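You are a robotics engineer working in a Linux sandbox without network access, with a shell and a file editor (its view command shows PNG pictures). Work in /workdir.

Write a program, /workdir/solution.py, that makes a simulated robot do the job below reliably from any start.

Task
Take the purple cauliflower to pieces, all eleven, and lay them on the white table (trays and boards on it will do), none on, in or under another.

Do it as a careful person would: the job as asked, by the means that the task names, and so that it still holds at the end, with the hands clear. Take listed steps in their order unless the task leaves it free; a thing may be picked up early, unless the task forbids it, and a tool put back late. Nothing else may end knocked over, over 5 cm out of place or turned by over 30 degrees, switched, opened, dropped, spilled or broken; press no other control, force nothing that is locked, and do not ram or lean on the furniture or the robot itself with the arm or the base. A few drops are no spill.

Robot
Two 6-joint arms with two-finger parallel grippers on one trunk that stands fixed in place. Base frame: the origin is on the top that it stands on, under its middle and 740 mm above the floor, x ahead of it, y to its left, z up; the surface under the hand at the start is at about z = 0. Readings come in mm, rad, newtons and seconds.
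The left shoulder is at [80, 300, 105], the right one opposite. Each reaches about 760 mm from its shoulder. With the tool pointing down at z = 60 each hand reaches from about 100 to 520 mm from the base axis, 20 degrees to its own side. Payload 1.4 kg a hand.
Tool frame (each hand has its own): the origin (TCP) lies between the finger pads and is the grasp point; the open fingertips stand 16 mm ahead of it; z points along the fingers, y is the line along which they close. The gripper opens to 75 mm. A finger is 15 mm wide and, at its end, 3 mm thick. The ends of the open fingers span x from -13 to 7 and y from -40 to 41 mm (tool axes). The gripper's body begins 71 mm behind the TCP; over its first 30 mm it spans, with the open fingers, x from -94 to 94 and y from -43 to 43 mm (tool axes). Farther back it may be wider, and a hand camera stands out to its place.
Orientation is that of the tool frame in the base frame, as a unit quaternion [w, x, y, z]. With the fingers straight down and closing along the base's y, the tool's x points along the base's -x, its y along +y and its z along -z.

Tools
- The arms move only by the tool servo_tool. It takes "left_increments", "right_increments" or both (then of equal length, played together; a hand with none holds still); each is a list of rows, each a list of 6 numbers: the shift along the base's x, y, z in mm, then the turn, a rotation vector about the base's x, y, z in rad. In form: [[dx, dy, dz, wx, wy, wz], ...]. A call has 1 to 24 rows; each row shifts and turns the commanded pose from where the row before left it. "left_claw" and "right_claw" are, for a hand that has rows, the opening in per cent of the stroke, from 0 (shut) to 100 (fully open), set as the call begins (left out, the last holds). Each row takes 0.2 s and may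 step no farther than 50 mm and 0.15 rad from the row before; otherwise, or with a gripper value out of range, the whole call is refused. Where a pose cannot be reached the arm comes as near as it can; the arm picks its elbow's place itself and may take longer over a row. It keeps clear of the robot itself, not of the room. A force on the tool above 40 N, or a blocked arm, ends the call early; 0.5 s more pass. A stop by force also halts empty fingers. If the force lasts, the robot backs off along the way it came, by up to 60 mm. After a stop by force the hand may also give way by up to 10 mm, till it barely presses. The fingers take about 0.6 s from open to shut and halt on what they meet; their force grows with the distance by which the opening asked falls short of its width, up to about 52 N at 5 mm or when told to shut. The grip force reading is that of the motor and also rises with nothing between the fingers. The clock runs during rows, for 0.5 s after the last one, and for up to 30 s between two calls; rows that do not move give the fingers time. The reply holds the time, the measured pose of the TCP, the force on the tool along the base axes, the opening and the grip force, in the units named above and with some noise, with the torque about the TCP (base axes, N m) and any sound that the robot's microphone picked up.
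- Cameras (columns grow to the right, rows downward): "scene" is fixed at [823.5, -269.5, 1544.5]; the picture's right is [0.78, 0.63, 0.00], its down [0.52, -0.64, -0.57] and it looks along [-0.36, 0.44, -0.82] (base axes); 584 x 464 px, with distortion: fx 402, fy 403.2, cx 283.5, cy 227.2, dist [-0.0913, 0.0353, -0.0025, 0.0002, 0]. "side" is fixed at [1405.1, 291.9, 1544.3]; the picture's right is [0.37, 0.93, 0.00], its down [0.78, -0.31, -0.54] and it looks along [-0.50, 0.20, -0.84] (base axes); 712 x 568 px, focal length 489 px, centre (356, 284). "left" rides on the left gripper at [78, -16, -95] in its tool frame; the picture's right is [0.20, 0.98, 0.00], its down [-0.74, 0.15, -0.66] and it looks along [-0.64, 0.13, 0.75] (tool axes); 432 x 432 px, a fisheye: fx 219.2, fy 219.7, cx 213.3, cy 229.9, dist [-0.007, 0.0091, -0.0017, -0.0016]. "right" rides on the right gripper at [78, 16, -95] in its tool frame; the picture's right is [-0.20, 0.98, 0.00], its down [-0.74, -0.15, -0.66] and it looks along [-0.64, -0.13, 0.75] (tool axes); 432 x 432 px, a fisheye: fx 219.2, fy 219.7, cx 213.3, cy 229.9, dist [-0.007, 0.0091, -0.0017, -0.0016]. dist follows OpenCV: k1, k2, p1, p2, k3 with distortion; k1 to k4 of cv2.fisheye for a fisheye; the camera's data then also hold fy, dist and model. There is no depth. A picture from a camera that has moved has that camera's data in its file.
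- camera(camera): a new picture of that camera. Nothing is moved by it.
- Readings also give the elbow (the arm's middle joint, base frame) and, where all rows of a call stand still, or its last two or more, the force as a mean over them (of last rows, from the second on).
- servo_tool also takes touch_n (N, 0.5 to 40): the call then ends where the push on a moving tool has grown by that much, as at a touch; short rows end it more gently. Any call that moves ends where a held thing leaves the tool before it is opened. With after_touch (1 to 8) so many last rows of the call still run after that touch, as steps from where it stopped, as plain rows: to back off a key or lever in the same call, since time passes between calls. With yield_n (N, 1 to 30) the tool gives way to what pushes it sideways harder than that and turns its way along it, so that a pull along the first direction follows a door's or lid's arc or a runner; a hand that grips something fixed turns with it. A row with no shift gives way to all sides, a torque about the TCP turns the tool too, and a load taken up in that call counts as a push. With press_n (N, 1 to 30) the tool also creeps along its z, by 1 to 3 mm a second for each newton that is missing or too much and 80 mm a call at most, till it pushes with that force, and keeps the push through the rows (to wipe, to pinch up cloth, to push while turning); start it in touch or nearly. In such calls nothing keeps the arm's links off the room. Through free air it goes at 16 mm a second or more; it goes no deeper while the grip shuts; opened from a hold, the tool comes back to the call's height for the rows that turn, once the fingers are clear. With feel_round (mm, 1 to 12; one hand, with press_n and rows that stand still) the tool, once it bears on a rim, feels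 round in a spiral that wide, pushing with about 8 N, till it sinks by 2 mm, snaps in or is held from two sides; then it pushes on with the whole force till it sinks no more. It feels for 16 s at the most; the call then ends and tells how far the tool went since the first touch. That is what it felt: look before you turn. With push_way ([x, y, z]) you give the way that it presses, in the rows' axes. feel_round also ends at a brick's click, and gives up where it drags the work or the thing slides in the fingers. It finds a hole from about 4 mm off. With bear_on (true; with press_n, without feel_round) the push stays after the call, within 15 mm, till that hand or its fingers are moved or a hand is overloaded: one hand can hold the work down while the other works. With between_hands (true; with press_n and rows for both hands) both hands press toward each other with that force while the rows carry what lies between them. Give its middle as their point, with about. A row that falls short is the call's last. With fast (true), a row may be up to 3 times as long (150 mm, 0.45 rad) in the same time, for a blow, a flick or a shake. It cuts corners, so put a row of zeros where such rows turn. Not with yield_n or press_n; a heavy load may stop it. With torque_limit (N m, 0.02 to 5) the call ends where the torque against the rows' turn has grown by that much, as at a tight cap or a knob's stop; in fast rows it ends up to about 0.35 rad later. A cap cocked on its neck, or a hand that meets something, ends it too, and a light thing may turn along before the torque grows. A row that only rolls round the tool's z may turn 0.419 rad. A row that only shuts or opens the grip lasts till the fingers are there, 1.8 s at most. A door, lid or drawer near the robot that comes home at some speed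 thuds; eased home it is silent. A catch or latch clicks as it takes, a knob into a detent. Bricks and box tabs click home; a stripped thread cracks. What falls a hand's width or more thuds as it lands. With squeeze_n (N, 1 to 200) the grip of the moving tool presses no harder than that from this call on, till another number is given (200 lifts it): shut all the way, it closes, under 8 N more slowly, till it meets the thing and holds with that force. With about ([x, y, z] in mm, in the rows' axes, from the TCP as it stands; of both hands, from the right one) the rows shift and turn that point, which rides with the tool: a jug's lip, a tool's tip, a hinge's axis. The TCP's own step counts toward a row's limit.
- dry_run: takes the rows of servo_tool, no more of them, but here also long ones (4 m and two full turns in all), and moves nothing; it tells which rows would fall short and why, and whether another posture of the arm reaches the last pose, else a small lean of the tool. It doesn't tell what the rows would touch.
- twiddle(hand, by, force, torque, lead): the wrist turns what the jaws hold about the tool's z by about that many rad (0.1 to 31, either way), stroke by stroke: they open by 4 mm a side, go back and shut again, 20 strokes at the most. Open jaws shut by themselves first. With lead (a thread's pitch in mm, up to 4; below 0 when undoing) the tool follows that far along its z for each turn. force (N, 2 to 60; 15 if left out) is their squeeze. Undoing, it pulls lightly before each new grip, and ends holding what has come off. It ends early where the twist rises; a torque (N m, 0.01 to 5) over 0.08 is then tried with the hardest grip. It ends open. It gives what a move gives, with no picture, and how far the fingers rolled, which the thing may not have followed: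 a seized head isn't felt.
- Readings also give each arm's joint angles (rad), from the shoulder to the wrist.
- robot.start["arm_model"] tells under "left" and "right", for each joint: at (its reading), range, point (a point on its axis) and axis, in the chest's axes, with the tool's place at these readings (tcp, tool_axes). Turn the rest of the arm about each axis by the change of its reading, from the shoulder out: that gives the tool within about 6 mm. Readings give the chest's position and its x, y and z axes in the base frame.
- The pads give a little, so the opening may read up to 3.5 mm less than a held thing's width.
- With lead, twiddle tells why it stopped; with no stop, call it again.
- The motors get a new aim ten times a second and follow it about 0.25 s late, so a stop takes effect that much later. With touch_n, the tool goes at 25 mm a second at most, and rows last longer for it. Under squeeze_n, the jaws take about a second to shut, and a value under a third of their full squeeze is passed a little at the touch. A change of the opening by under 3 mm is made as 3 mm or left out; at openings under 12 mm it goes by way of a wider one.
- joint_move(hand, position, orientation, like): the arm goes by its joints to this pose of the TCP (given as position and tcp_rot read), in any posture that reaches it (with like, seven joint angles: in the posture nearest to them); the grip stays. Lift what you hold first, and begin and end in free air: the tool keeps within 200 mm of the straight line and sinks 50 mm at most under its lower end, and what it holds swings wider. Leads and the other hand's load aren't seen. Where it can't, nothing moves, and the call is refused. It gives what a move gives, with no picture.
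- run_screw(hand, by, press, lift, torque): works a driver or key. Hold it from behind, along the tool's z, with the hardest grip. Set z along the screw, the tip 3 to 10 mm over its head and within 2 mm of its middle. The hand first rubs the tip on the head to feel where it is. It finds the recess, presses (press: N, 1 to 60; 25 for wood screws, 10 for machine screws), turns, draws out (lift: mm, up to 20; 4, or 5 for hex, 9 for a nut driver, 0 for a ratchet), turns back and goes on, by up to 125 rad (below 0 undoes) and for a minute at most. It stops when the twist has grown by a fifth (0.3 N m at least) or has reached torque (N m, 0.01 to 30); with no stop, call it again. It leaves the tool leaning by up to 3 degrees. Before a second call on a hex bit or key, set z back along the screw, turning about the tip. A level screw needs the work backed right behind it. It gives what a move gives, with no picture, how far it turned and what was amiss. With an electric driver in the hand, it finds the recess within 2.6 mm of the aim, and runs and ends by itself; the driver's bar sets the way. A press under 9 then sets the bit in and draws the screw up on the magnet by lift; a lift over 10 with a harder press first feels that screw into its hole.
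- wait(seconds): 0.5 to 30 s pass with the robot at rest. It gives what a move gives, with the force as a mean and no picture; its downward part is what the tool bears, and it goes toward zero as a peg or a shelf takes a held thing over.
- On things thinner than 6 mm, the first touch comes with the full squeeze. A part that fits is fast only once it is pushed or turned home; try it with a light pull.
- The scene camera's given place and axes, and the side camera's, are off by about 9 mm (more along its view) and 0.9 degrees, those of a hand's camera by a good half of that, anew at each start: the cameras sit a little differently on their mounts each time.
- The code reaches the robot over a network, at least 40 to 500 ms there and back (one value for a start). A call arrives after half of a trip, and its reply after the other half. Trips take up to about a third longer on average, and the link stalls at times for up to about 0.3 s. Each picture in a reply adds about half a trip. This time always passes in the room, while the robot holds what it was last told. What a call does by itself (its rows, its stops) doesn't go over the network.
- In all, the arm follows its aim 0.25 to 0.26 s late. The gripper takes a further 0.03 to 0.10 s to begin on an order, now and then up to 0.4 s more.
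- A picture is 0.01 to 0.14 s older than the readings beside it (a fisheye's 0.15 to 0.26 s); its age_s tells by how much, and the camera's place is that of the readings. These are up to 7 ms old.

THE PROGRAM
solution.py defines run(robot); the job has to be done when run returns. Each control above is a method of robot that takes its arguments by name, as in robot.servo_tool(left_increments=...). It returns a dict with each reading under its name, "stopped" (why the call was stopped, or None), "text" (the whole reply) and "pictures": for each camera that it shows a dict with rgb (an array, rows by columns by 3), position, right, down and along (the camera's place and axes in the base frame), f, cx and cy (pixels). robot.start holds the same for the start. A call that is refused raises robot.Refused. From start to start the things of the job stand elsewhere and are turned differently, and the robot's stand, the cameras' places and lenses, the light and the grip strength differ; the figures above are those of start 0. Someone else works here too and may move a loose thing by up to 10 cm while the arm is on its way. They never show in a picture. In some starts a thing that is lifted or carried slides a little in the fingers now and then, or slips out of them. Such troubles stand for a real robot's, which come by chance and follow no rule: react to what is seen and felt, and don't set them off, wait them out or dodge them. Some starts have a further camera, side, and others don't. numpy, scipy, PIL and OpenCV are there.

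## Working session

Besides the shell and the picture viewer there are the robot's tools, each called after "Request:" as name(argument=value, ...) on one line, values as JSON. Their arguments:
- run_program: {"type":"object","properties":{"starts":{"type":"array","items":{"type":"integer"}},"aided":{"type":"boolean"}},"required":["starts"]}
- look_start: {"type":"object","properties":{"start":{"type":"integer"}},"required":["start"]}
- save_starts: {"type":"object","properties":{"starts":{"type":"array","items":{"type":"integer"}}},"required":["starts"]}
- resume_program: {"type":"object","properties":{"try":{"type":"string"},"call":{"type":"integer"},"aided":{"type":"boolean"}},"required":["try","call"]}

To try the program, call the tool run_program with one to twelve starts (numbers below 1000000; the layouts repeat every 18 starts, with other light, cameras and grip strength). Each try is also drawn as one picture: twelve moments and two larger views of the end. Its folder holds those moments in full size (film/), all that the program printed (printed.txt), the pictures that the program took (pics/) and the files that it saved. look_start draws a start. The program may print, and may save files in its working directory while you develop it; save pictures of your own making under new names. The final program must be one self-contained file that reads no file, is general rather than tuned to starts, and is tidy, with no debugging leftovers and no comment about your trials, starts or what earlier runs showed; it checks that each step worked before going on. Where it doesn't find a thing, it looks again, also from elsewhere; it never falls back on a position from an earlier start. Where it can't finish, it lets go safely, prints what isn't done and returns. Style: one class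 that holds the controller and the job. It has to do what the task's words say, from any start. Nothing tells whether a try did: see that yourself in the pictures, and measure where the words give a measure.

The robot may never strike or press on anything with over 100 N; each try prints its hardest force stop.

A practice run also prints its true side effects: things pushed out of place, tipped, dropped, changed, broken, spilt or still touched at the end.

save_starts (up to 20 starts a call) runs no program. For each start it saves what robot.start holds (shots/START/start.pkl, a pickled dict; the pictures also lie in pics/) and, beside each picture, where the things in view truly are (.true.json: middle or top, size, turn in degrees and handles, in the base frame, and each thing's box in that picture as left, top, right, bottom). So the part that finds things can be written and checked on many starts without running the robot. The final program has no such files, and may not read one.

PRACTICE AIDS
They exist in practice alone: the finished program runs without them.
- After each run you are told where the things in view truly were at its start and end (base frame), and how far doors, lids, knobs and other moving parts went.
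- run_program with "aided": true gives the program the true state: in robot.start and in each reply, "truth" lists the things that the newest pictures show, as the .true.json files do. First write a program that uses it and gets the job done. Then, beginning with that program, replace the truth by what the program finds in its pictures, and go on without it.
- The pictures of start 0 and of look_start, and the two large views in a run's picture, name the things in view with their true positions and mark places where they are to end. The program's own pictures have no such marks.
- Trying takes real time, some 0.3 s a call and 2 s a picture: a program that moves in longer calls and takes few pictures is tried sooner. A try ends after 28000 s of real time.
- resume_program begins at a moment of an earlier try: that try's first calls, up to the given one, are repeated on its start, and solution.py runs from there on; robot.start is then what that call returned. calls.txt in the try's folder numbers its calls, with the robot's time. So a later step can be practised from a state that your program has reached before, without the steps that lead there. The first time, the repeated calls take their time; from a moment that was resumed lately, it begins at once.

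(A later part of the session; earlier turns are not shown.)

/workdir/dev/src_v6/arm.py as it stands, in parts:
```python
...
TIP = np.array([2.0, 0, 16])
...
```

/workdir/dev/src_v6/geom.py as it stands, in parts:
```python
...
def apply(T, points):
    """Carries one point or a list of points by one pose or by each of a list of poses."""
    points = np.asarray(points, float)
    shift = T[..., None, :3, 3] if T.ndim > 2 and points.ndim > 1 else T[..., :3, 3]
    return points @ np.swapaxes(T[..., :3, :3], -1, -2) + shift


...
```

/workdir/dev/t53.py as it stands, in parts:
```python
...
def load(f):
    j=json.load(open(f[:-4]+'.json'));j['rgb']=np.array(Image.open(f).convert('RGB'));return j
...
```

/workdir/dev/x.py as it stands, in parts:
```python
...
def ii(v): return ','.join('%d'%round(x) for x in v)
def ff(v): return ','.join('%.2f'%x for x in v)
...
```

View /workdir/runs/151_start116/film.png

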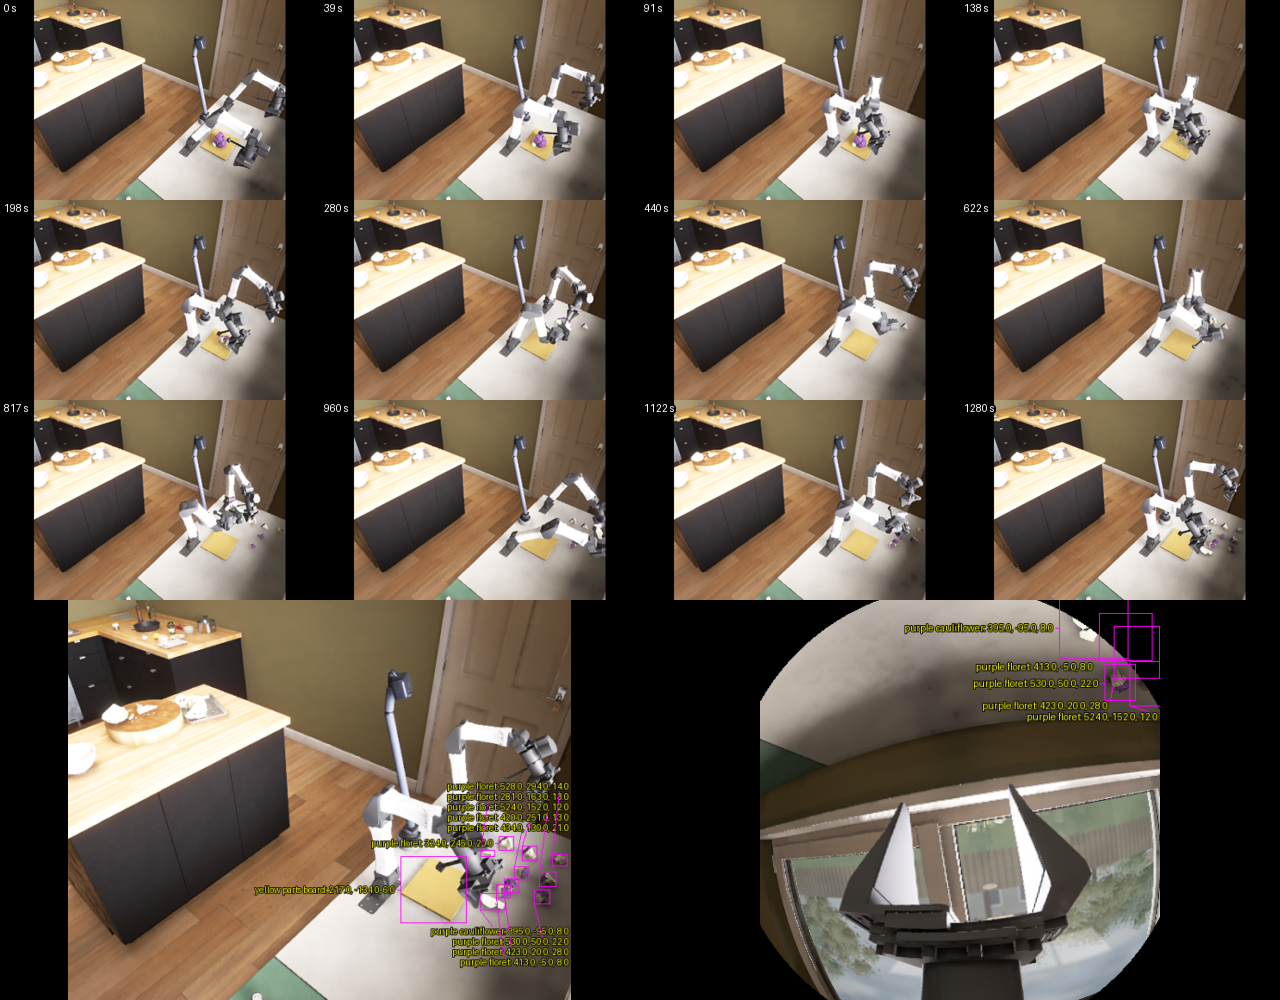

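```bash
cd /workdir; grep -nE "^(STIFFNESS|FRICTION)" src/*.py; python3 - <<'E'
import sys;sys.argv=['x'];exec(open('dev/mock.py').read().split("if __name__")[0])
import glob
free=[];held=[]
for f in glob.glob('tmp/b150/f_*.pkl'):
    for r in pickle.load(open(f,'rb')):
        if r['carrier']!=r['h'] and r['gap']>38 and r['a'][0][0]<=4: free.append(r['sag'][r['h']])
        if r['carrier'] and r['carrier']!=r['h']: held.append(r['sag'][r['carrier']])
np.set_printoptions(precision=3)
for a in (free,held): a=np.array(a);print(len(a));print(np.percentile(a,[0,0.5,5,50,95,99.5,100],axis=0))
for r in pickle.load(open('tmp/b151/f_d5683.pkl','rb')):
    if 262<r['n']<335: print(r['n'],r['h'],ff(r['q'][r['h']]),'sag',ff(r['sag'][r['h']]),'head',ii(r['new'][:3,3]),ff(r['new'][2,:3]),'tip',ii(apply(r['tool'],TIP)),'%.2f'%r['score'])
s=pickle.load(open('dev/st/d5683_264.pkl','rb'));print(s['arm']['right'].limits,s['arm']['right'].home)
E
```

```text
src/arm.py:8:STIFFNESS = np.array([80e3, 80e3, 80e3, 10e3, 10e3, 10e3])  # N mm for each rad that a joint is off its aim
src/arm.py:9:FRICTION = np.array([6, 14, 15, 14, 10, 10]) / 1000  # rad by which a moving joint trails its aim
312
[[-0.026 -0.047 -0.046 -0.066 -0.047 -0.027]
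 [-0.023 -0.038 -0.045 -0.057 -0.038 -0.026]
 [-0.011 -0.022 -0.031 -0.034 -0.021 -0.017]
 [ 0.006  0.011 -0.015 -0.013  0.005  0.007]
 [ 0.013  0.025  0.02   0.031  0.026  0.021]
 [ 0.027  0.045  0.033  0.05   0.042  0.052]
 [ 0.032  0.056  0.039  0.067  0.044  0.065]]
475
[[-0.051 -0.092 -0.121 -0.108 -0.111 -0.091]
 [-0.042 -0.071 -0.115 -0.09  -0.087 -0.081]
 [-0.017 -0.048 -0.073 -0.075 -0.069 -0.042]
 [-0.001 -0.016 -0.021 -0.026 -0.005  0.005]
 [ 0.012  0.021  0.015  0.058  0.046  0.038]
 [ 0.049  0.058  0.043  0.129  0.118  0.078]
 [ 0.06   0.062  0.045  0.136  0.138  0.099]]
267 right 0.12,0.59,1.41,1.28,1.06,1.25 sag 0.01,0.06,-0.04,0.01,-0.01,0.01 head 384,-67,-6 0.01,-0.07,1.00 tip 421,-131,65 0.75
269 right 0.13,0.61,1.60,1.07,1.01,1.28 sag 0.02,0.06,-0.02,0.00,-0.01,0.01 head 383,-66,-5 0.02,-0.09,1.00 tip 411,-121,20 0.67
271 right 0.17,0.61,1.67,0.93,0.98,1.32 sag 0.02,0.07,-0.01,0.02,0.00,0.01 head 383,-64,-6 0.04,-0.10,0.99 tip 411,-101,7 0.67
292 right 0.25,0.72,1.22,1.34,1.08,1.25 sag 0.01,0.01,0.01,0.01,-0.03,0.00 head 364,-24,-3 0.01,-0.04,1.00 tip 426,-83,57 0.71
294 right 0.27,0.69,1.45,1.16,1.02,1.30 sag 0.01,-0.03,0.01,-0.00,-0.03,0.00 head 367,-22,-4 0.02,-0.08,1.00 tip 401,-69,22 0.71
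296 right 0.30,0.67,1.55,1.01,1.00,1.33 sag 0.01,-0.02,0.00,-0.01,-0.03,0.00 head 368,-20,-4 0.03,-0.11,0.99 tip 397,-56,7 0.70
330 right 0.47,0.74,1.07,1.36,1.29,1.38 sag -0.00,0.02,-0.01,0.01,0.00,0.01 head 365,20,-2 0.01,-0.04,1.00 tip 415,-17,63 0.68
332 right 0.48,0.72,1.26,1.22,1.27,1.43 sag 0.01,-0.03,0.01,-0.01,-0.01,0.01 head 368,23,-3 -0.02,-0.09,1.00 tip 400,-16,27 0.64
334 right 0.51,0.68,1.39,1.05,1.29,1.47 sag 0.01,-0.03,0.02,-0.02,0.01,0.01 head 369,24,-5 -0.02,-0.12,0.99 tip 400,-6,9 0.63
[[-2.583 -1.536  0.035 -1.536  0.035 -2.059]
 [ 3.019  2.059  3.054  1.536  3.107  2.059]] [0.006 0.442 1.292 1.456 1.532 0.016]
```

```bash
cd /workdir; ls; wc -l src/*.py; cat src/job.py
```

```text
dev
pics
runs
shots
solution.py
src
start0
tmp
   138 src/arm.py
   362 src/ctl.py
    89 src/face.py
   137 src/find.py
    74 src/geom.py
    93 src/grips.py
    13 src/head.py
   598 src/job.py
     4 src/run.py
    95 src/shape.py
    48 src/stage.py
    99 src/tables.py
   189 src/vision.py
  1939 total

    # -- finding things on the table

    def patches(self, hand):
        """The place and the size of each purple thing that a hand sees lying on the table, the largest first."""
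        view, camera = self.picture(hand)
        eye, found = camera[:3, 3], []
        loads = [apply(self.tool(each), self.load[each]) for each in HANDS if len(self.load[each])]
        for blob in blobs(view, 25):
            spot = at_height(view, camera, blob.mean(0), 30)
            carried = any(norm(np.cross(points - eye, unit(spot - eye)), axis=1).min() < 35 for points in loads)
            if not carried and 40 < spot[0] < 760 and abs(spot[1]) < 440 and norm(spot - eye) < 3 * (eye[2] - 30):
                found.append((spot, len(blob) * (norm(spot - eye) / view.focal[0]) ** 2))
        return sorted(found, key=lambda item: -item[1])

    def look_down(self, hand, target):
        """Takes an empty hand over a point of the table, if it can get there. Returns the patches that it sees."""
        self.attempt(lambda: self.travel(hand, self.eye_pose(hand, np.array([*target, 0.0]), 330), **{hand + '_claw': 100}))
        return self.patches(hand)

    def room_at(self, spots):
        """How far places on the table are from the nearest loose piece."""
        return cdist(np.atleast_2d(spots)[:, :2], self.laid + [[-999, 0]]).min(1)

    def room_by_head(self, spots):
        """How far places on the table are from the middle of the head, if that lies there."""
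        middle = apply(self.head['left'], [20, -37, 0])[:2] if self.head and not self.carrier else [-999, 0]
        return norm(np.atleast_2d(spots)[:, :2] - middle, axis=1)

    def identify(self, hand, spot, side):
        """Looks closely at a purple thing. True if it is the head, whose pose is then noted."""
        self.travel(hand, self.eye_pose(hand, spot, 215, side))
        view, camera = self.picture(hand)
        near = [blob for blob in blobs(view, 150) if norm(at_height(view, camera, blob.mean(0), spot[2]) - spot) < 130]
        if not near:
            return False
        board = find_board(view, camera, spot) if 'D' in self.parts else None
        if board is not None:
            self.tray = board
            if (np.abs(apply(inv(board), at_height(view, camera, near[0].mean(0), 55))) - BOARD)[:2].max() > -30:
                board = None
        fits = {}
        for parts in [self.parts] + [self.parts.replace(next_part(self.parts), '')] * (self.loose > 0 and len(self.parts) > 2):
            rests = [pose(BOARD * Z)] if board is not None else resting_poses(parts)
            fits[parts] = recognise(view, camera, near[0], parts, rests, board)
        parts, (T, B, score) = max(fits.items(), key=lambda fit: fit[1][2])
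        if score < 0.5:
            return False
        self.note_parts(parts)
        self.head = dict.fromkeys(HANDS, camera @ T)
        if B is not None:
            self.board = dict.fromkeys(HANDS, camera @ B)
        self.calibrate(hand)
        return True

    def compare(self, hand):
        """Has the other hand look at the head that one hand has just seen."""
        other, earlier = OTHER[hand], self.sighting(hand)
        self.park(hand)
        spot = apply(self.head[other], [20, -30, 35])
        self.travel(other, self.eye_pose(other, spot, 215))
        if self.follow(other, (20, 0.12), count=True):
            self.calibrate(other, earlier)
        self.tray = self.board.get(other, self.tray)

    def search(self):
        """Looks over the table, from more and more places, until the head is recognised."""
        for target, side in (((300, 0), 0), ((450, 130), 0.7), ((450, -130), -0.7), ((230, 150), -0.7), ((230, -150), 0.7)):
            hand = HANDS[target[1] < 0]
            self.park(OTHER[hand])
            found = [spot for spot, size in self.look_down(hand, target) if size > 2600 or self.room_at(spot) > 60]
            for spot in found[:2]:
                if norm(spot - self.arm[hand].points[0]) > 580:
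                    self.park(hand)
                    hand = OTHER[hand]
                if self.attempt(self.identify, hand, spot, side) and self.head:
                    return None if self.pairs else self.compare(hand)
        raise Trouble('the head is not to be found')

    # -- taking hold

    def awkward(self, hand, head, grip, play=0.0):
        """How hard it is for an arm to come to a grip on a head that lies on the table, and to rock the tool there."""
        T = head @ grip.pose
        poses = [back(T, 60), pose(45 * Z) @ T] + [T @ about(TIP, [tilt * grip.side, rock, 0])
                                                   for tilt in (0, -play) for rock in (-play, play)]
        angles, margin = posture(self.arm[hand], np.array(poses))
        points = apply(np.array(poses[:3]), hand_points(grip.gap, self.nominal[hand][:3, 3]))
        top = min(apply(head, SHAPE.bodies[name].points)[:, 2].min() for name in self.parts)
        fingers = np.arange(points.shape[1]) < len(finger_points(0))
        room = min(points[:, fingers, 2].min() - top + 14, points[:, ~fingers, 2].min() - top, elbow_room(points).min(),
                   elbow_room(forward(self.arm[hand], angles)[1][:, 2:]).min() - 30)
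        return grip.fault + (max(0, 0.2 - margin.min()) / 0.06) ** 2 + (max(0, 14 - room) / 2) ** 2

    def choose(self, head, grips, play=0.0):
        """The cost, the hand and the grip that suit a lying head best."""
        return min(((self.awkward(hand, head, grip, play) + self.random.uniform(0, 0.1 + 0.5 * self.failures[grip.name]), hand, grip)
                    for hand in HANDS for grip in grips), key=lambda choice: choice[0])

    def approach(self, hand, grip, short=10):
        """Brings open fingers to just short of a grip on the head, looking on the way."""
        expected, parts = self.head[hand] @ grip.pose, self.parts
        self.travel(hand, self.nearest(hand, back(expected, (70 if self.carrier else 50) + short)), **{hand + '_claw': grip.gap / 0.75})
        face = grip.name == CORE
        if not self.follow(hand, (14, 0.1), face, count=True):
            raise Trouble('the head is not where it was')
        surprise = np.array(apart(expected, self.head[hand] @ grip.pose))
        if self.parts != parts or (surprise > [55, 0.35]).any():
            raise Trouble('the head is not as it was')
        self.calibrate(hand)
        for distance in (25 + short, short):
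            self.glide(hand, self.head[hand] @ pose(-distance * grip.way) @ grip.pose)
            self.follow(hand, (4, 0.04), face)
        self.settle(hand, self.head[hand] @ pose(-short * grip.way) @ grip.pose, 1.2)

    def brace(self, hands):
        """Notes how hands that have the head stand before they are loaded."""
        self.stance = {hand: SimpleNamespace(tool=self.tool(hand), head=self.head[hand], sag=self.sag(hand)) for hand in hands}

    def exert(self, worker, force, point, tools=None):
        """Has a hand exert a force at a point, both in the head's frame, and the other one, if it holds, bear it."""
        paths = {}
        for hand, stance in self.stance.items():
            poses = tools if tools and hand == worker else [stance.tool]
            push = stance.head[:3, :3] @ force * (1 if hand == worker else -1)
            aims = [self.loaded(hand, T, push, apply(inv(T) @ stance.head, point), stance.sag) for T in poses]
            paths[hand] = [between(self.aim[hand], aims[0], 0.5)] + aims
        return self.play(paths, 2)

    def work_in(self, hand, grip, force, rock=0.0, tilt=0.0):
        """Pushes the finger that stands in a seam deeper, rocking it in the seam's plane and tilted against the floret."""
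        stance, tip = self.stance[hand], TIP + grip.side * Y * (self.gap(hand) / 2 + 1.5)
        point = apply(inv(self.head[hand]) @ self.tool(hand), tip)
        axes = (stance.head @ grip.pose)[:3, :3] @ rot(tilt * grip.side * X)
        turns = [axes @ rot(rock * share * Y) for share in [0] + [1, 0, -1, 0] * 2 * (rock > 0)]
        way = grip.pose[:3, 2] if self.carrier else unit(grip.pose[:3, 2] * [0.4, 0.8, 1])
        self.exert(hand, force * way, point, [pose(apply(stance.head, point) - R @ tip, R) for R in turns])

    def touch(self, hand, grip):
        """Shuts a hand lightly on the head."""
        self.approach(hand, grip, 24 if grip.name == CORE else 10)
        self.brace([hand] + [self.carrier] * bool(self.carrier))
        self.glide(hand, self.head[hand] @ grip.pose, 4)
        if not grip.push:
            return self.pinch(hand, grip)
        if self.carrier:
            self.work_in(hand, grip, 5)
        else:
            for _ in range(4):
                before = self.tool(hand)
                self.line(hand, back(self.aim[hand], -3.5), 4)
                if (inv(before) @ self.tool(hand))[2, 3] < 1.5:
                    break
        self.shut(hand)

    def shut(self, hand):
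        """Shuts the fingers lightly on what is between them."""
        self.jaws(hand, 0, 8, squeeze_n=7)
        if self.gap(hand) < 12:
            raise Trouble('the fingers met nothing')

    def pinch(self, hand, grip):
        """Shuts the fingers on a part, and shifts them on a floret until their opening tells that they have it, and it alone."""
        goal, inward = grip.pose, 2.5 * grip.way + 2 * np.cross(grip.way, Z)
        for _ in range(4):
            self.settle(hand, self.head[hand] @ goal, 1.5)
            self.shut(hand)
            excess = self.gap(hand) - GRIPS[grip.name][-1] - 5.5 if grip.name in FLORETS else 0
            if (excess if self.loose else abs(excess)) < 3.5 + self.failures[grip.name] / 2:
                return
            self.jaws(hand, grip.gap, 5)
            goal = pose(-np.sign(excess) * inward) @ goal
        raise Trouble('the fingers do not get a good hold on the floret')

    def pry(self, hand, grip):
        """Wedges the finger that stands in a seam deeper and deeper, until a floret comes loose.

        Returns how far that has pushed the head along."""
        self.work_in(hand, grip, grip.push, rock=0.16)
        start, slid = inv(self.tool(hand)) @ self.head[hand], 0 * Z
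        for force, tilt in ((12, 0.05), (12, 0.1), (13, 0.15), (14, 0.2), (16, 0.2), (18, 0.25), (20, 0.25))[:4 if self.carrier else 7]:
            if self.loose or self.gap(hand) < 12 or norm(slid) > 55:
                break
            if force > 14:
                self.work_in(hand, grip, 3, tilt=tilt)
                self.jaws(hand, self.gap(hand) + 8, 4)
            self.jaws(hand, 0, 5 if force > 14 else 1, squeeze_n=7)
            self.work_in(hand, grip, force, rock=0.18, tilt=tilt)
            slid = (apply(self.tool(hand) @ start, grip.tip) - apply(self.head[hand], grip.tip + 7 * Y)) * [1, 1, 0]
        self.exert(hand, 0 * Z, grip.tip, [self.head[hand] @ inv(self.stance[hand].head) @ self.tool(hand)])
        return slid

    def take(self, hand, grip):
        """Shuts a hand firmly on a floret or on the core."""
        self.touch(hand, grip)
        if grip.name == 'B' and self.carrier:
            self.pry(hand, grip)
        elif grip.push:
            if grip.push > 5:
                self.work_in(hand, grip, grip.push, rock=0.14)
            self.jaws(hand, 0, 4, squeeze_n=17)
            self.work_in(hand, grip, 0)
        else:
            self.jaws(hand, 0, 4, squeeze_n=17)
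        self.jaws(hand, 0, 6, squeeze_n=min(31, BRUISE - abs(grip.pose[2, 1]) * PULL / 2) if grip.name in FLORETS else CLAMP)
        pulling = self.held == CORE and not self.loose
        if self.gap(hand) < (GRIPS[grip.name][-1] - self.failures[grip.name] if pulling else 12):
            raise Trouble('the grip is too shallow')

    def let_go(self, hand):
        """Opens a hand and draws it back, rocking it at first so that a finger in a seam drags nothing along."""
        self.jaws(hand, self.gap(hand) + 14, 4)
        self.load[hand] = np.empty((0, 3))
        self.play({hand: [back(self.aim[hand], 1.5 * i) @ about(TIP, 0.13 * np.sin(i * np.pi / 2) * Y) for i in range(1, 13)]})
        self.line(hand, back(self.aim[hand], 40), 12)

    def points_on(self, hand, name):
        """Points on a part of the head, in a tool's frame."""
        return apply(inv(self.tool(hand)) @ self.head[hand], SHAPE.bodies[CORE if name == STEM else name].points)

    def raise_up(self, hand, name):
        """Lifts what a hand has taken of the lying head. True if the whole head came along, False if one floret did."""
        lying, board, parts, points = dict(self.head), self.board, self.parts, self.points_on(hand, name)
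        self.carry(hand, name)
        self.line(hand, pose(45 * Z) @ self.aim[hand], 7)
        rise = self.head[hand][2, 3] - lying[hand][2, 3]
        if self.gap(hand) > 10:
            seen = self.follow(hand, (8, 0.1), guesses=[lying[hand]])
            came = apply(self.head[hand], root_of(name))[2] - apply(lying[hand], root_of(name))[2] > rise / 2
            if name == STEM or (came if seen else not self.loose):
                return True
        self.carry(None)
        self.head, self.board = lying, board
        if self.gap(hand) <= 10:
            raise Trouble('the fingers slid off')
        self.note_parts(parts.replace(name, ''))
        self.load[hand] = points
        return False

    # -- the first floret, which is pried off as the head lies

    def turn_head(self):
        """Drags the head round to where an arm can pry at it better."""
        grips, choices = grips_on('D', self.parts, (0, -0.2, 0.2, -0.4, 0.4, -0.6, 0.6, -0.8, 0.8)), []
        middle = apply(self.head['left'], [20, -37, 0])
        centre = self.tray[:3, 3] if self.board else middle
        shift = (centre + np.clip([300, 0, 0] - centre, -28, 28) - middle) * [1, 1, 0]
        for angle in np.radians([*range(-120, 0, 20), *range(20, 121, 20)]):
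            motions = [pose(share * shift) @ about(middle, share * angle * Z) for share in np.linspace(0, 1, 11)]
            after = min(self.choose(motions[-1] @ self.head['left'], grips[:6], 0.2)[0], 30)
            for hand, grip in itertools.product(HANDS, grips):
                during = max(self.awkward(hand, M @ self.head[hand], grip) for M in motions[::5]) - 0.7 * grip.fault
                choices.append((during + after + abs(angle), hand, grip, motions))
        _, hand, grip, motions = min(choices, key=lambda choice: choice[0])
        self.park(OTHER[hand])
        self.touch(hand, grip)
        self.work_in(hand, grip, 5, rock=0.1)
        self.work_in(hand, grip, 2)
        self.play({hand: [M @ self.aim[hand] for M in motions]}, 2)
        self.let_go(hand)
        self.head = dict.fromkeys(HANDS, motions[-1] @ self.head[hand])
< truncated lines 285-318 >
...hold, np.array([grip.pose for grip in grips]), np.array(faults),
                           root_of(grips[0].name), pull, up, self.random, self.angles(carrier))
        goal = self.nearest(carrier, T @ hold)
        if self.clearance(carrier, posture(self.arm[carrier], goal)[0], self.others(carrier)) < 15:
            self.park(free)
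        self.travel(carrier, goal)
        self.line(carrier, shifted(self.aim[carrier], self.tool(carrier), goal), 8)
        if self.held != CORE:
            if not self.follow(carrier, (8, 0.15)):
                self.follow(carrier, (8, 0.15), guesses=self.swung(carrier, 0.25 * Y, 0.5 * Y, 0.8 * Y))
            if again and apart(self.head[carrier], T)[1] > 0.15:
                return self.present(grips, pull, False)
        self.head[free] = self.head[carrier]
        return grips[pick]

    def pick_up(self, name):
        """Lifts the head by the floret that is next, or else by its stem."""
        cost, hand, grip = self.choose(self.head['left'], grips_on(name, self.parts) + stem_grips(self.parts))
        if cost > 40:
            raise Trouble('the head is out of reach')
        self.park(OTHER[hand])
        self.take(hand, grip)
        if not self.raise_up(hand, grip.name):
            self.lay(hand)

    def swung(self, hand, *turns):
        """The poses that the head has, as a hand sees it, if it has turned either way in the fingers that carry it."""
        grip = self.head[hand] @ inv(self.head[self.carrier]) @ self.tool(self.carrier)
        return [grip @ about(TIP, way * turn) @ inv(grip) @ self.head[hand] for turn in turns for way in (-1, 1)]

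    def see_face(self, hand):
        """Looks at the cut face from a hand that is at the core. False if it is not seen."""
        return (self.follow(hand, (5, 0.12), face=True)
                or self.follow(hand, (5, 0.12), face=True, guesses=self.swung(hand, 0.3 * X, 0.25 * Y, 0.5 * Y)))

    def holds_well(self, hand, leeway=1.0):
        """Whether a hand is seen and felt to have the core as it should."""
        seen = self.see_face(hand)
        off = inv(self.hold.pose) @ inv(self.head[hand]) @ self.tool(hand)
        off = np.r_[self.gap(hand) - 36.8, apply(off, TIP) - TIP, rotvec(off)]
        return seen and (np.abs(off) < leeway * np.array([2.2, 4.5, 9, 4, 0.16, 0.18, 0.14])).all()

    def secure(self, hand):
        """Renews the hold on the core until it is sound; the other hand has the head meanwhile."""
        for _ in range(2):
            if self.loose or self.gap(OTHER[hand]) < 12:
                break
            self.hold = core_grip(hand, self.parts)
            self.jaws(hand, 50, 4)
            for leeway in (0.33, 0.17):
                before = self.head[hand]
                if not self.see_face(hand) or apart(before, self.head[hand])[1] > leeway:
                    raise Trouble('the head swings in the fingers')
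                self.settle(hand, self.head[hand] @ self.hold.pose, 1.5)
            self.jaws(hand, 0, 7, squeeze_n=10)
            if self.gap(hand) > 43:
                break
            self.jaws(hand, 0, 5, squeeze_n=CLAMP)
            if self.holds_well(hand):
                break
        if not 30 < self.gap(hand) < 43:
            raise Trouble('the hold on the core is not sound')
        self.carry(hand, CORE)

    def hand_over(self):
        """Has the free hand take the core, and the other one let go."""
        giver, hand = self.carrier, OTHER[self.carrier]
        self.hold, self.fumbles = core_grip(hand, self.parts), self.fumbles + 1
        self.take(hand, self.present([self.hold]))
        if not self.holds_well(hand):
            self.secure(hand)
        self.fumbles = 0
        if self.loose and self.held in FLORETS:
            name = self.held
            self.carry(hand, CORE)
            return self.pull_off(giver, name)
        self.carry(hand, CORE)
        self.let_go(giver)

    def pull(self, worker, name):
        """Pulls the hands apart along the head's z, harder and harder. True if a floret has come away."""
        self.brace(HANDS)
        root, grip = root_of(name), inv(self.head[worker]) @ self.tool(worker)
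        roots = {hand: apply(inv(stance.tool) @ stance.head, root) for hand, stance in self.stance.items()}
        out = unit((root - HEART) * [1, 1, 0])

        def parted():
            return norm(apply(inv(self.head[worker]) @ self.tool(worker) @ inv(grip), root) - root)

        def wiggle(force):
            turns = [self.stance[worker].head @ about(root, 0.15 * way) @ grip for way in (Z, -Z, X, -X, Y, -Y, 0 * Z)]
            return self.exert(worker, force * (Z + 0.3 * out), root, turns)

        loose = 0
        for force, aside in [(force, 0) for force in (8, 14, 17, 19, 21, 23, 25, PULL)] + [(PULL - 2, way) for way in (0.3, -0.3)]:
            for hand, stance in self.stance.items():
                given = pose(apply(self.tool(hand), roots[hand]) - apply(stance.head, root))
                stance.tool, stance.head = given @ stance.tool, given @ stance.head
            free = self.exert(worker, force * (Z + VEER.get(name, 0) + aside * out), root)
            for light in (10, 14) if self.loose > loose else ():
                free = free and (parted() > 40 or wiggle(light))
            loose = self.loose
            if not free:
                self.play({worker: [self.aim[worker]]}, 3)
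            if not free or parted() > 40 or min(map(self.gap, HANDS)) < 8:
                break
        if parted() > (40 if self.loose else 110):
            return True
        if free:
            self.exert(worker, 0 * Z, root)
        return False

    def pull_off(self, worker, name):
        """Pulls off the floret that a hand has taken, and lays it down."""
        holder = OTHER[worker]
        points, head = self.points_on(worker, name), inv(self.tool(worker)) @ self.head[worker]
        parted = self.pull(worker, name)
        if self.gap(worker) < 8:
            raise Trouble('the floret slipped out of the fingers')
        if self.gap(holder) < 15:
            self.head = dict.fromkeys(HANDS, self.tool(worker) @ head)
            self.carry(worker, name)
            if not self.loose or (not self.doubt and self.follow(worker, (8, 0.1))):
                raise Trouble('the core slipped out of the fingers')
            self.carry(None)
            self.head = {}
        elif not parted:
            raise Trouble('the floret does not come off')
        self.note_parts(self.parts.replace(name, ''))
        self.load[worker] = points
        self.carry(self.carrier, self.held)
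        self.doubt |= self.loose > 0 or self.parts == CORE
        self.lay(worker)

    def inspect(self):
        """Has the free hand look which florets the held head still has."""
        free = OTHER[self.carrier]
        self.holds_well(self.carrier)
        lookout = self.present(lookouts(self.nominal[free]))
        self.travel(free, self.nearest(free, self.head[free] @ lookout.pose), **{free + '_claw': 100})
        self.follow(free, (14, 0.1), count=True)
        self.doubt = False

    def pick_off(self, name):
        """Takes a floret off the head that is held by its core."""
        holder, worker = self.carrier, OTHER[self.carrier]
        sound = self.holds_well(holder, 2.6 if name == 'E' else 1.8) and self.failures[name] % 3 < 2
        sound &= GRIPS[name][4] > 0 or self.hold.depth == core_grip(holder, self.parts).depth
        self.take(worker, self.present(grips_on(name, self.parts), PULL * (Z + (VEER[name] if name == 'E' else 0))))
        if not sound and not self.loose:
            self.carry(worker, name)
            self.secure(holder)
        self.pull_off(worker, name)

    # -- laying down

    def free_place(self, hand, whole):
        """A pose of the tool in which what it holds rests on the table or the board, apart from all else."""
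        arm, others, points = self.arm[hand], self.others(hand), self.load[hand]
        spots = self.random.uniform([150, -260], [590, 260], (2500, 2))
        edge = (np.abs(apply(inv(self.tray), np.c_[spots, np.zeros(len(spots))])) - BOARD)[:, :2].max(1)
        out = unit(np.c_[spots - arm.points[0][:2], np.zeros(len(spots))])
        lean = self.random.uniform(0.1, 0.6, (len(spots), 1))
        R = frame(np.sin(lean) * out - np.cos(lean) * Z, np.cross(out, Z) * self.random.choice([-1, 1], (len(spots), 1)))
        T = pose(np.c_[spots - (R @ points.mean(0))[:, :2], BOARD[2] * (edge < 0) - (points @ R[:, 2].T).min(0)], R)
        angles, margin = posture(arm, T)
        room = self.room_at(spots) - 25 * (np.ptp(points, axis=0).max() > 75) - 20 * whole
        wish, weight = ([340, 0], 4) if whole else ([450, 1.2 * arm.points[0][1]], 1)
        room = np.minimum(room, self.room_by_head(spots) - 70)
        cost = ((np.maximum(0, 110 - room) / 15) ** 2 + (np.maximum(0, 45 - np.abs(edge)) / 20) ** 2 + (edge < 0)
                + (np.maximum(0, 0.25 - np.minimum(margin, posture(arm, pose(70 * Z) @ T)[1])) / 0.05) ** 2
                + room.clip(0, 200) / 100 + weight * norm(spots - wish, axis=1) / 200
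                + 0.2 * np.abs(angles - self.angles(hand))[:, 5] - lean[:, 0])
        for i in np.argsort(cost)[:400]:
            if min(self.clearance(hand, posture(arm, P)[0], others, floor=-99) for P in (T[i], pose(70 * Z) @ T[i])) > 25:
                return T[i]
        raise Trouble('no free place on the table')

    def lay(self, hand, whole=False):
        """Lays what a hand holds, a piece or the whole head, on a free place."""
        for _ in range(3):
            place = self.free_place(hand, whole)
            self.travel(hand, pose(70 * Z) @ place)
            if self.gap(hand) < 8:
                raise Trouble('the piece fell out of the fingers')
            strays = [spot[:2] for spot, _ in self.patches(hand) if self.room_at(spot) > 45 and self.room_by_head(spot) > 90]
            self.laid += strays
            if cdist(strays + [[-999, 0]], [apply(place, self.load[hand].mean(0))[:2]]).min() > 75:
                break
        self.put(hand, place)

    def put(self, hand, place):
        """Lowers a hand until what it holds touches down at about a pose, lets go and draws back."""
        self.glide(hand, pose(25 * Z) @ place)
        for _ in range(2):
            if self.tool(hand)[2, 3] > place[2, 3] + 6:
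                self.line(hand, shifted(self.aim[hand], self.tool(hand), pose(-6 * Z) @ place), 5, touch_n=6)
        self.laid.append(apply(self.tool(hand), self.load[hand].mean(0))[:2])
        self.jaws(hand, self.gap(hand) + 30, 4)
        self.load[hand] = np.empty((0, 3))
        self.line(hand, pose(30 * Z) @ back(self.aim[hand], 45), 15)

    # -- the job

    def recover(self):
        """After a step that failed, finds out what the hands still have and frees the empty ones."""
        self.doubt = True
        if self.carrier and self.gap(self.carrier) < 8:
            self.carry(None)
        for hand in HANDS:
            if hand != self.carrier and (self.gap(hand) < 8 or not len(self.load[hand])) and self.gap(hand) < 73:
                self.let_go(hand)
                self.park(hand)
        if not self.carrier:
            self.head = {}

    def unload(self):
        """Has the hand that carries the head, or what is left of it, take it for a piece to lay down."""
        hand, points = self.carrier, self.load[self.carrier]
        self.park(OTHER[hand])
        self.carry(None)
        self.head, self.load[hand] = {}, points

    def set_down(self):
        """Lays a head that does not hang in the hand as is thought on the middle of the table, to take it anew."""
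        hand, self.fumbles = self.carrier, 0
        self.unload()
        self.lay(hand, whole=True)
        self.laid.pop()

    def step(self, name):
        """Does what is next on the way to having a part lie loose on the table."""
        laden = [hand for hand in HANDS if hand != self.carrier and len(self.load[hand])]
        if laden:
            self.lay(laden[0])
        elif self.held == CORE and self.doubt:
            self.inspect()
        elif name == CORE:
            self.unload()
        elif not self.head:
            self.search()
        elif self.held == CORE:
            self.pick_off(name)
        elif self.carrier and self.fumbles > 2:
            self.set_down()
        elif self.carrier:
            self.hand_over()
        elif name == 'D':
            self.pry_off()
        else:
            self.pick_up(name)

    @staticmethod
    def attempt(action, *arguments):
        """Does something. False if it ran into trouble."""
        try:
            action(*arguments)
            return True
        except Trouble as trouble:
            print('Trouble:', trouble)
            return False

    def survey(self):
        """Looks over the table, from more and more places, and tells if fewer florets are seen lying apart than there should be."""
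        spots = []
        for x, y in (260, -150), (480, -150), (480, 150), (260, 150), (180, 20), (580, -20), (380, -290), (380, 290):
            hand = HANDS[y < 0]
            self.park(OTHER[hand])
            for spot, _ in self.look_down(hand, (x, y)):
                if all(norm(spot - other) > 40 for other in spots):
                    spots.append(spot)
            if len(spots) >= len(FLORETS):
                return
        print(f'Not sure: only {len(spots)} of the {len(FLORETS)} florets are seen lying apart on the table.')

    def check_cameras(self):
        """Has each hand look at its fingers over the table, from more and more places, until it knows how its camera sits."""
        for hand in HANDS:
            for x, share in ((450, 0.75), (330, 0.75), (520, 0.5), (400, 0.4), (280, 0.5), (480, 0.9)):
                if len(self.mounts[hand]) < 3:
                    self.look_down(hand, (x, share * self.arm[hand].points[0][1]))

    def work(self):
        """Takes the florets off one by one, then lays the core down. One that fails again and again ends the job."""
        self.check_cameras()
        while self.failures[CORE] < TRIES:
            name = next_part(self.parts)
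            name = name if self.failures[name] < TRIES else CORE
            if name == CORE and not any(map(len, self.load.values())):
                break
            if not self.attempt(self.step, name):
                self.failures[name] += 1
                self.attempt(self.recover)
        for hand in HANDS:
            if len(self.load[hand]):
                print('Not done: no free place was reached for a piece.')
                height = apply(self.tool(hand), self.load[hand])[:, 2].min()
                self.attempt(self.put, hand, pose(-height * Z) @ self.tool(hand))
        if self.parts == CORE:
            self.attempt(self.survey)
        else:
            print(f'Not done: {len(self.parts) - 1} florets are still on the core.')
        for hand in HANDS:
            self.attempt(self.park, hand)
```

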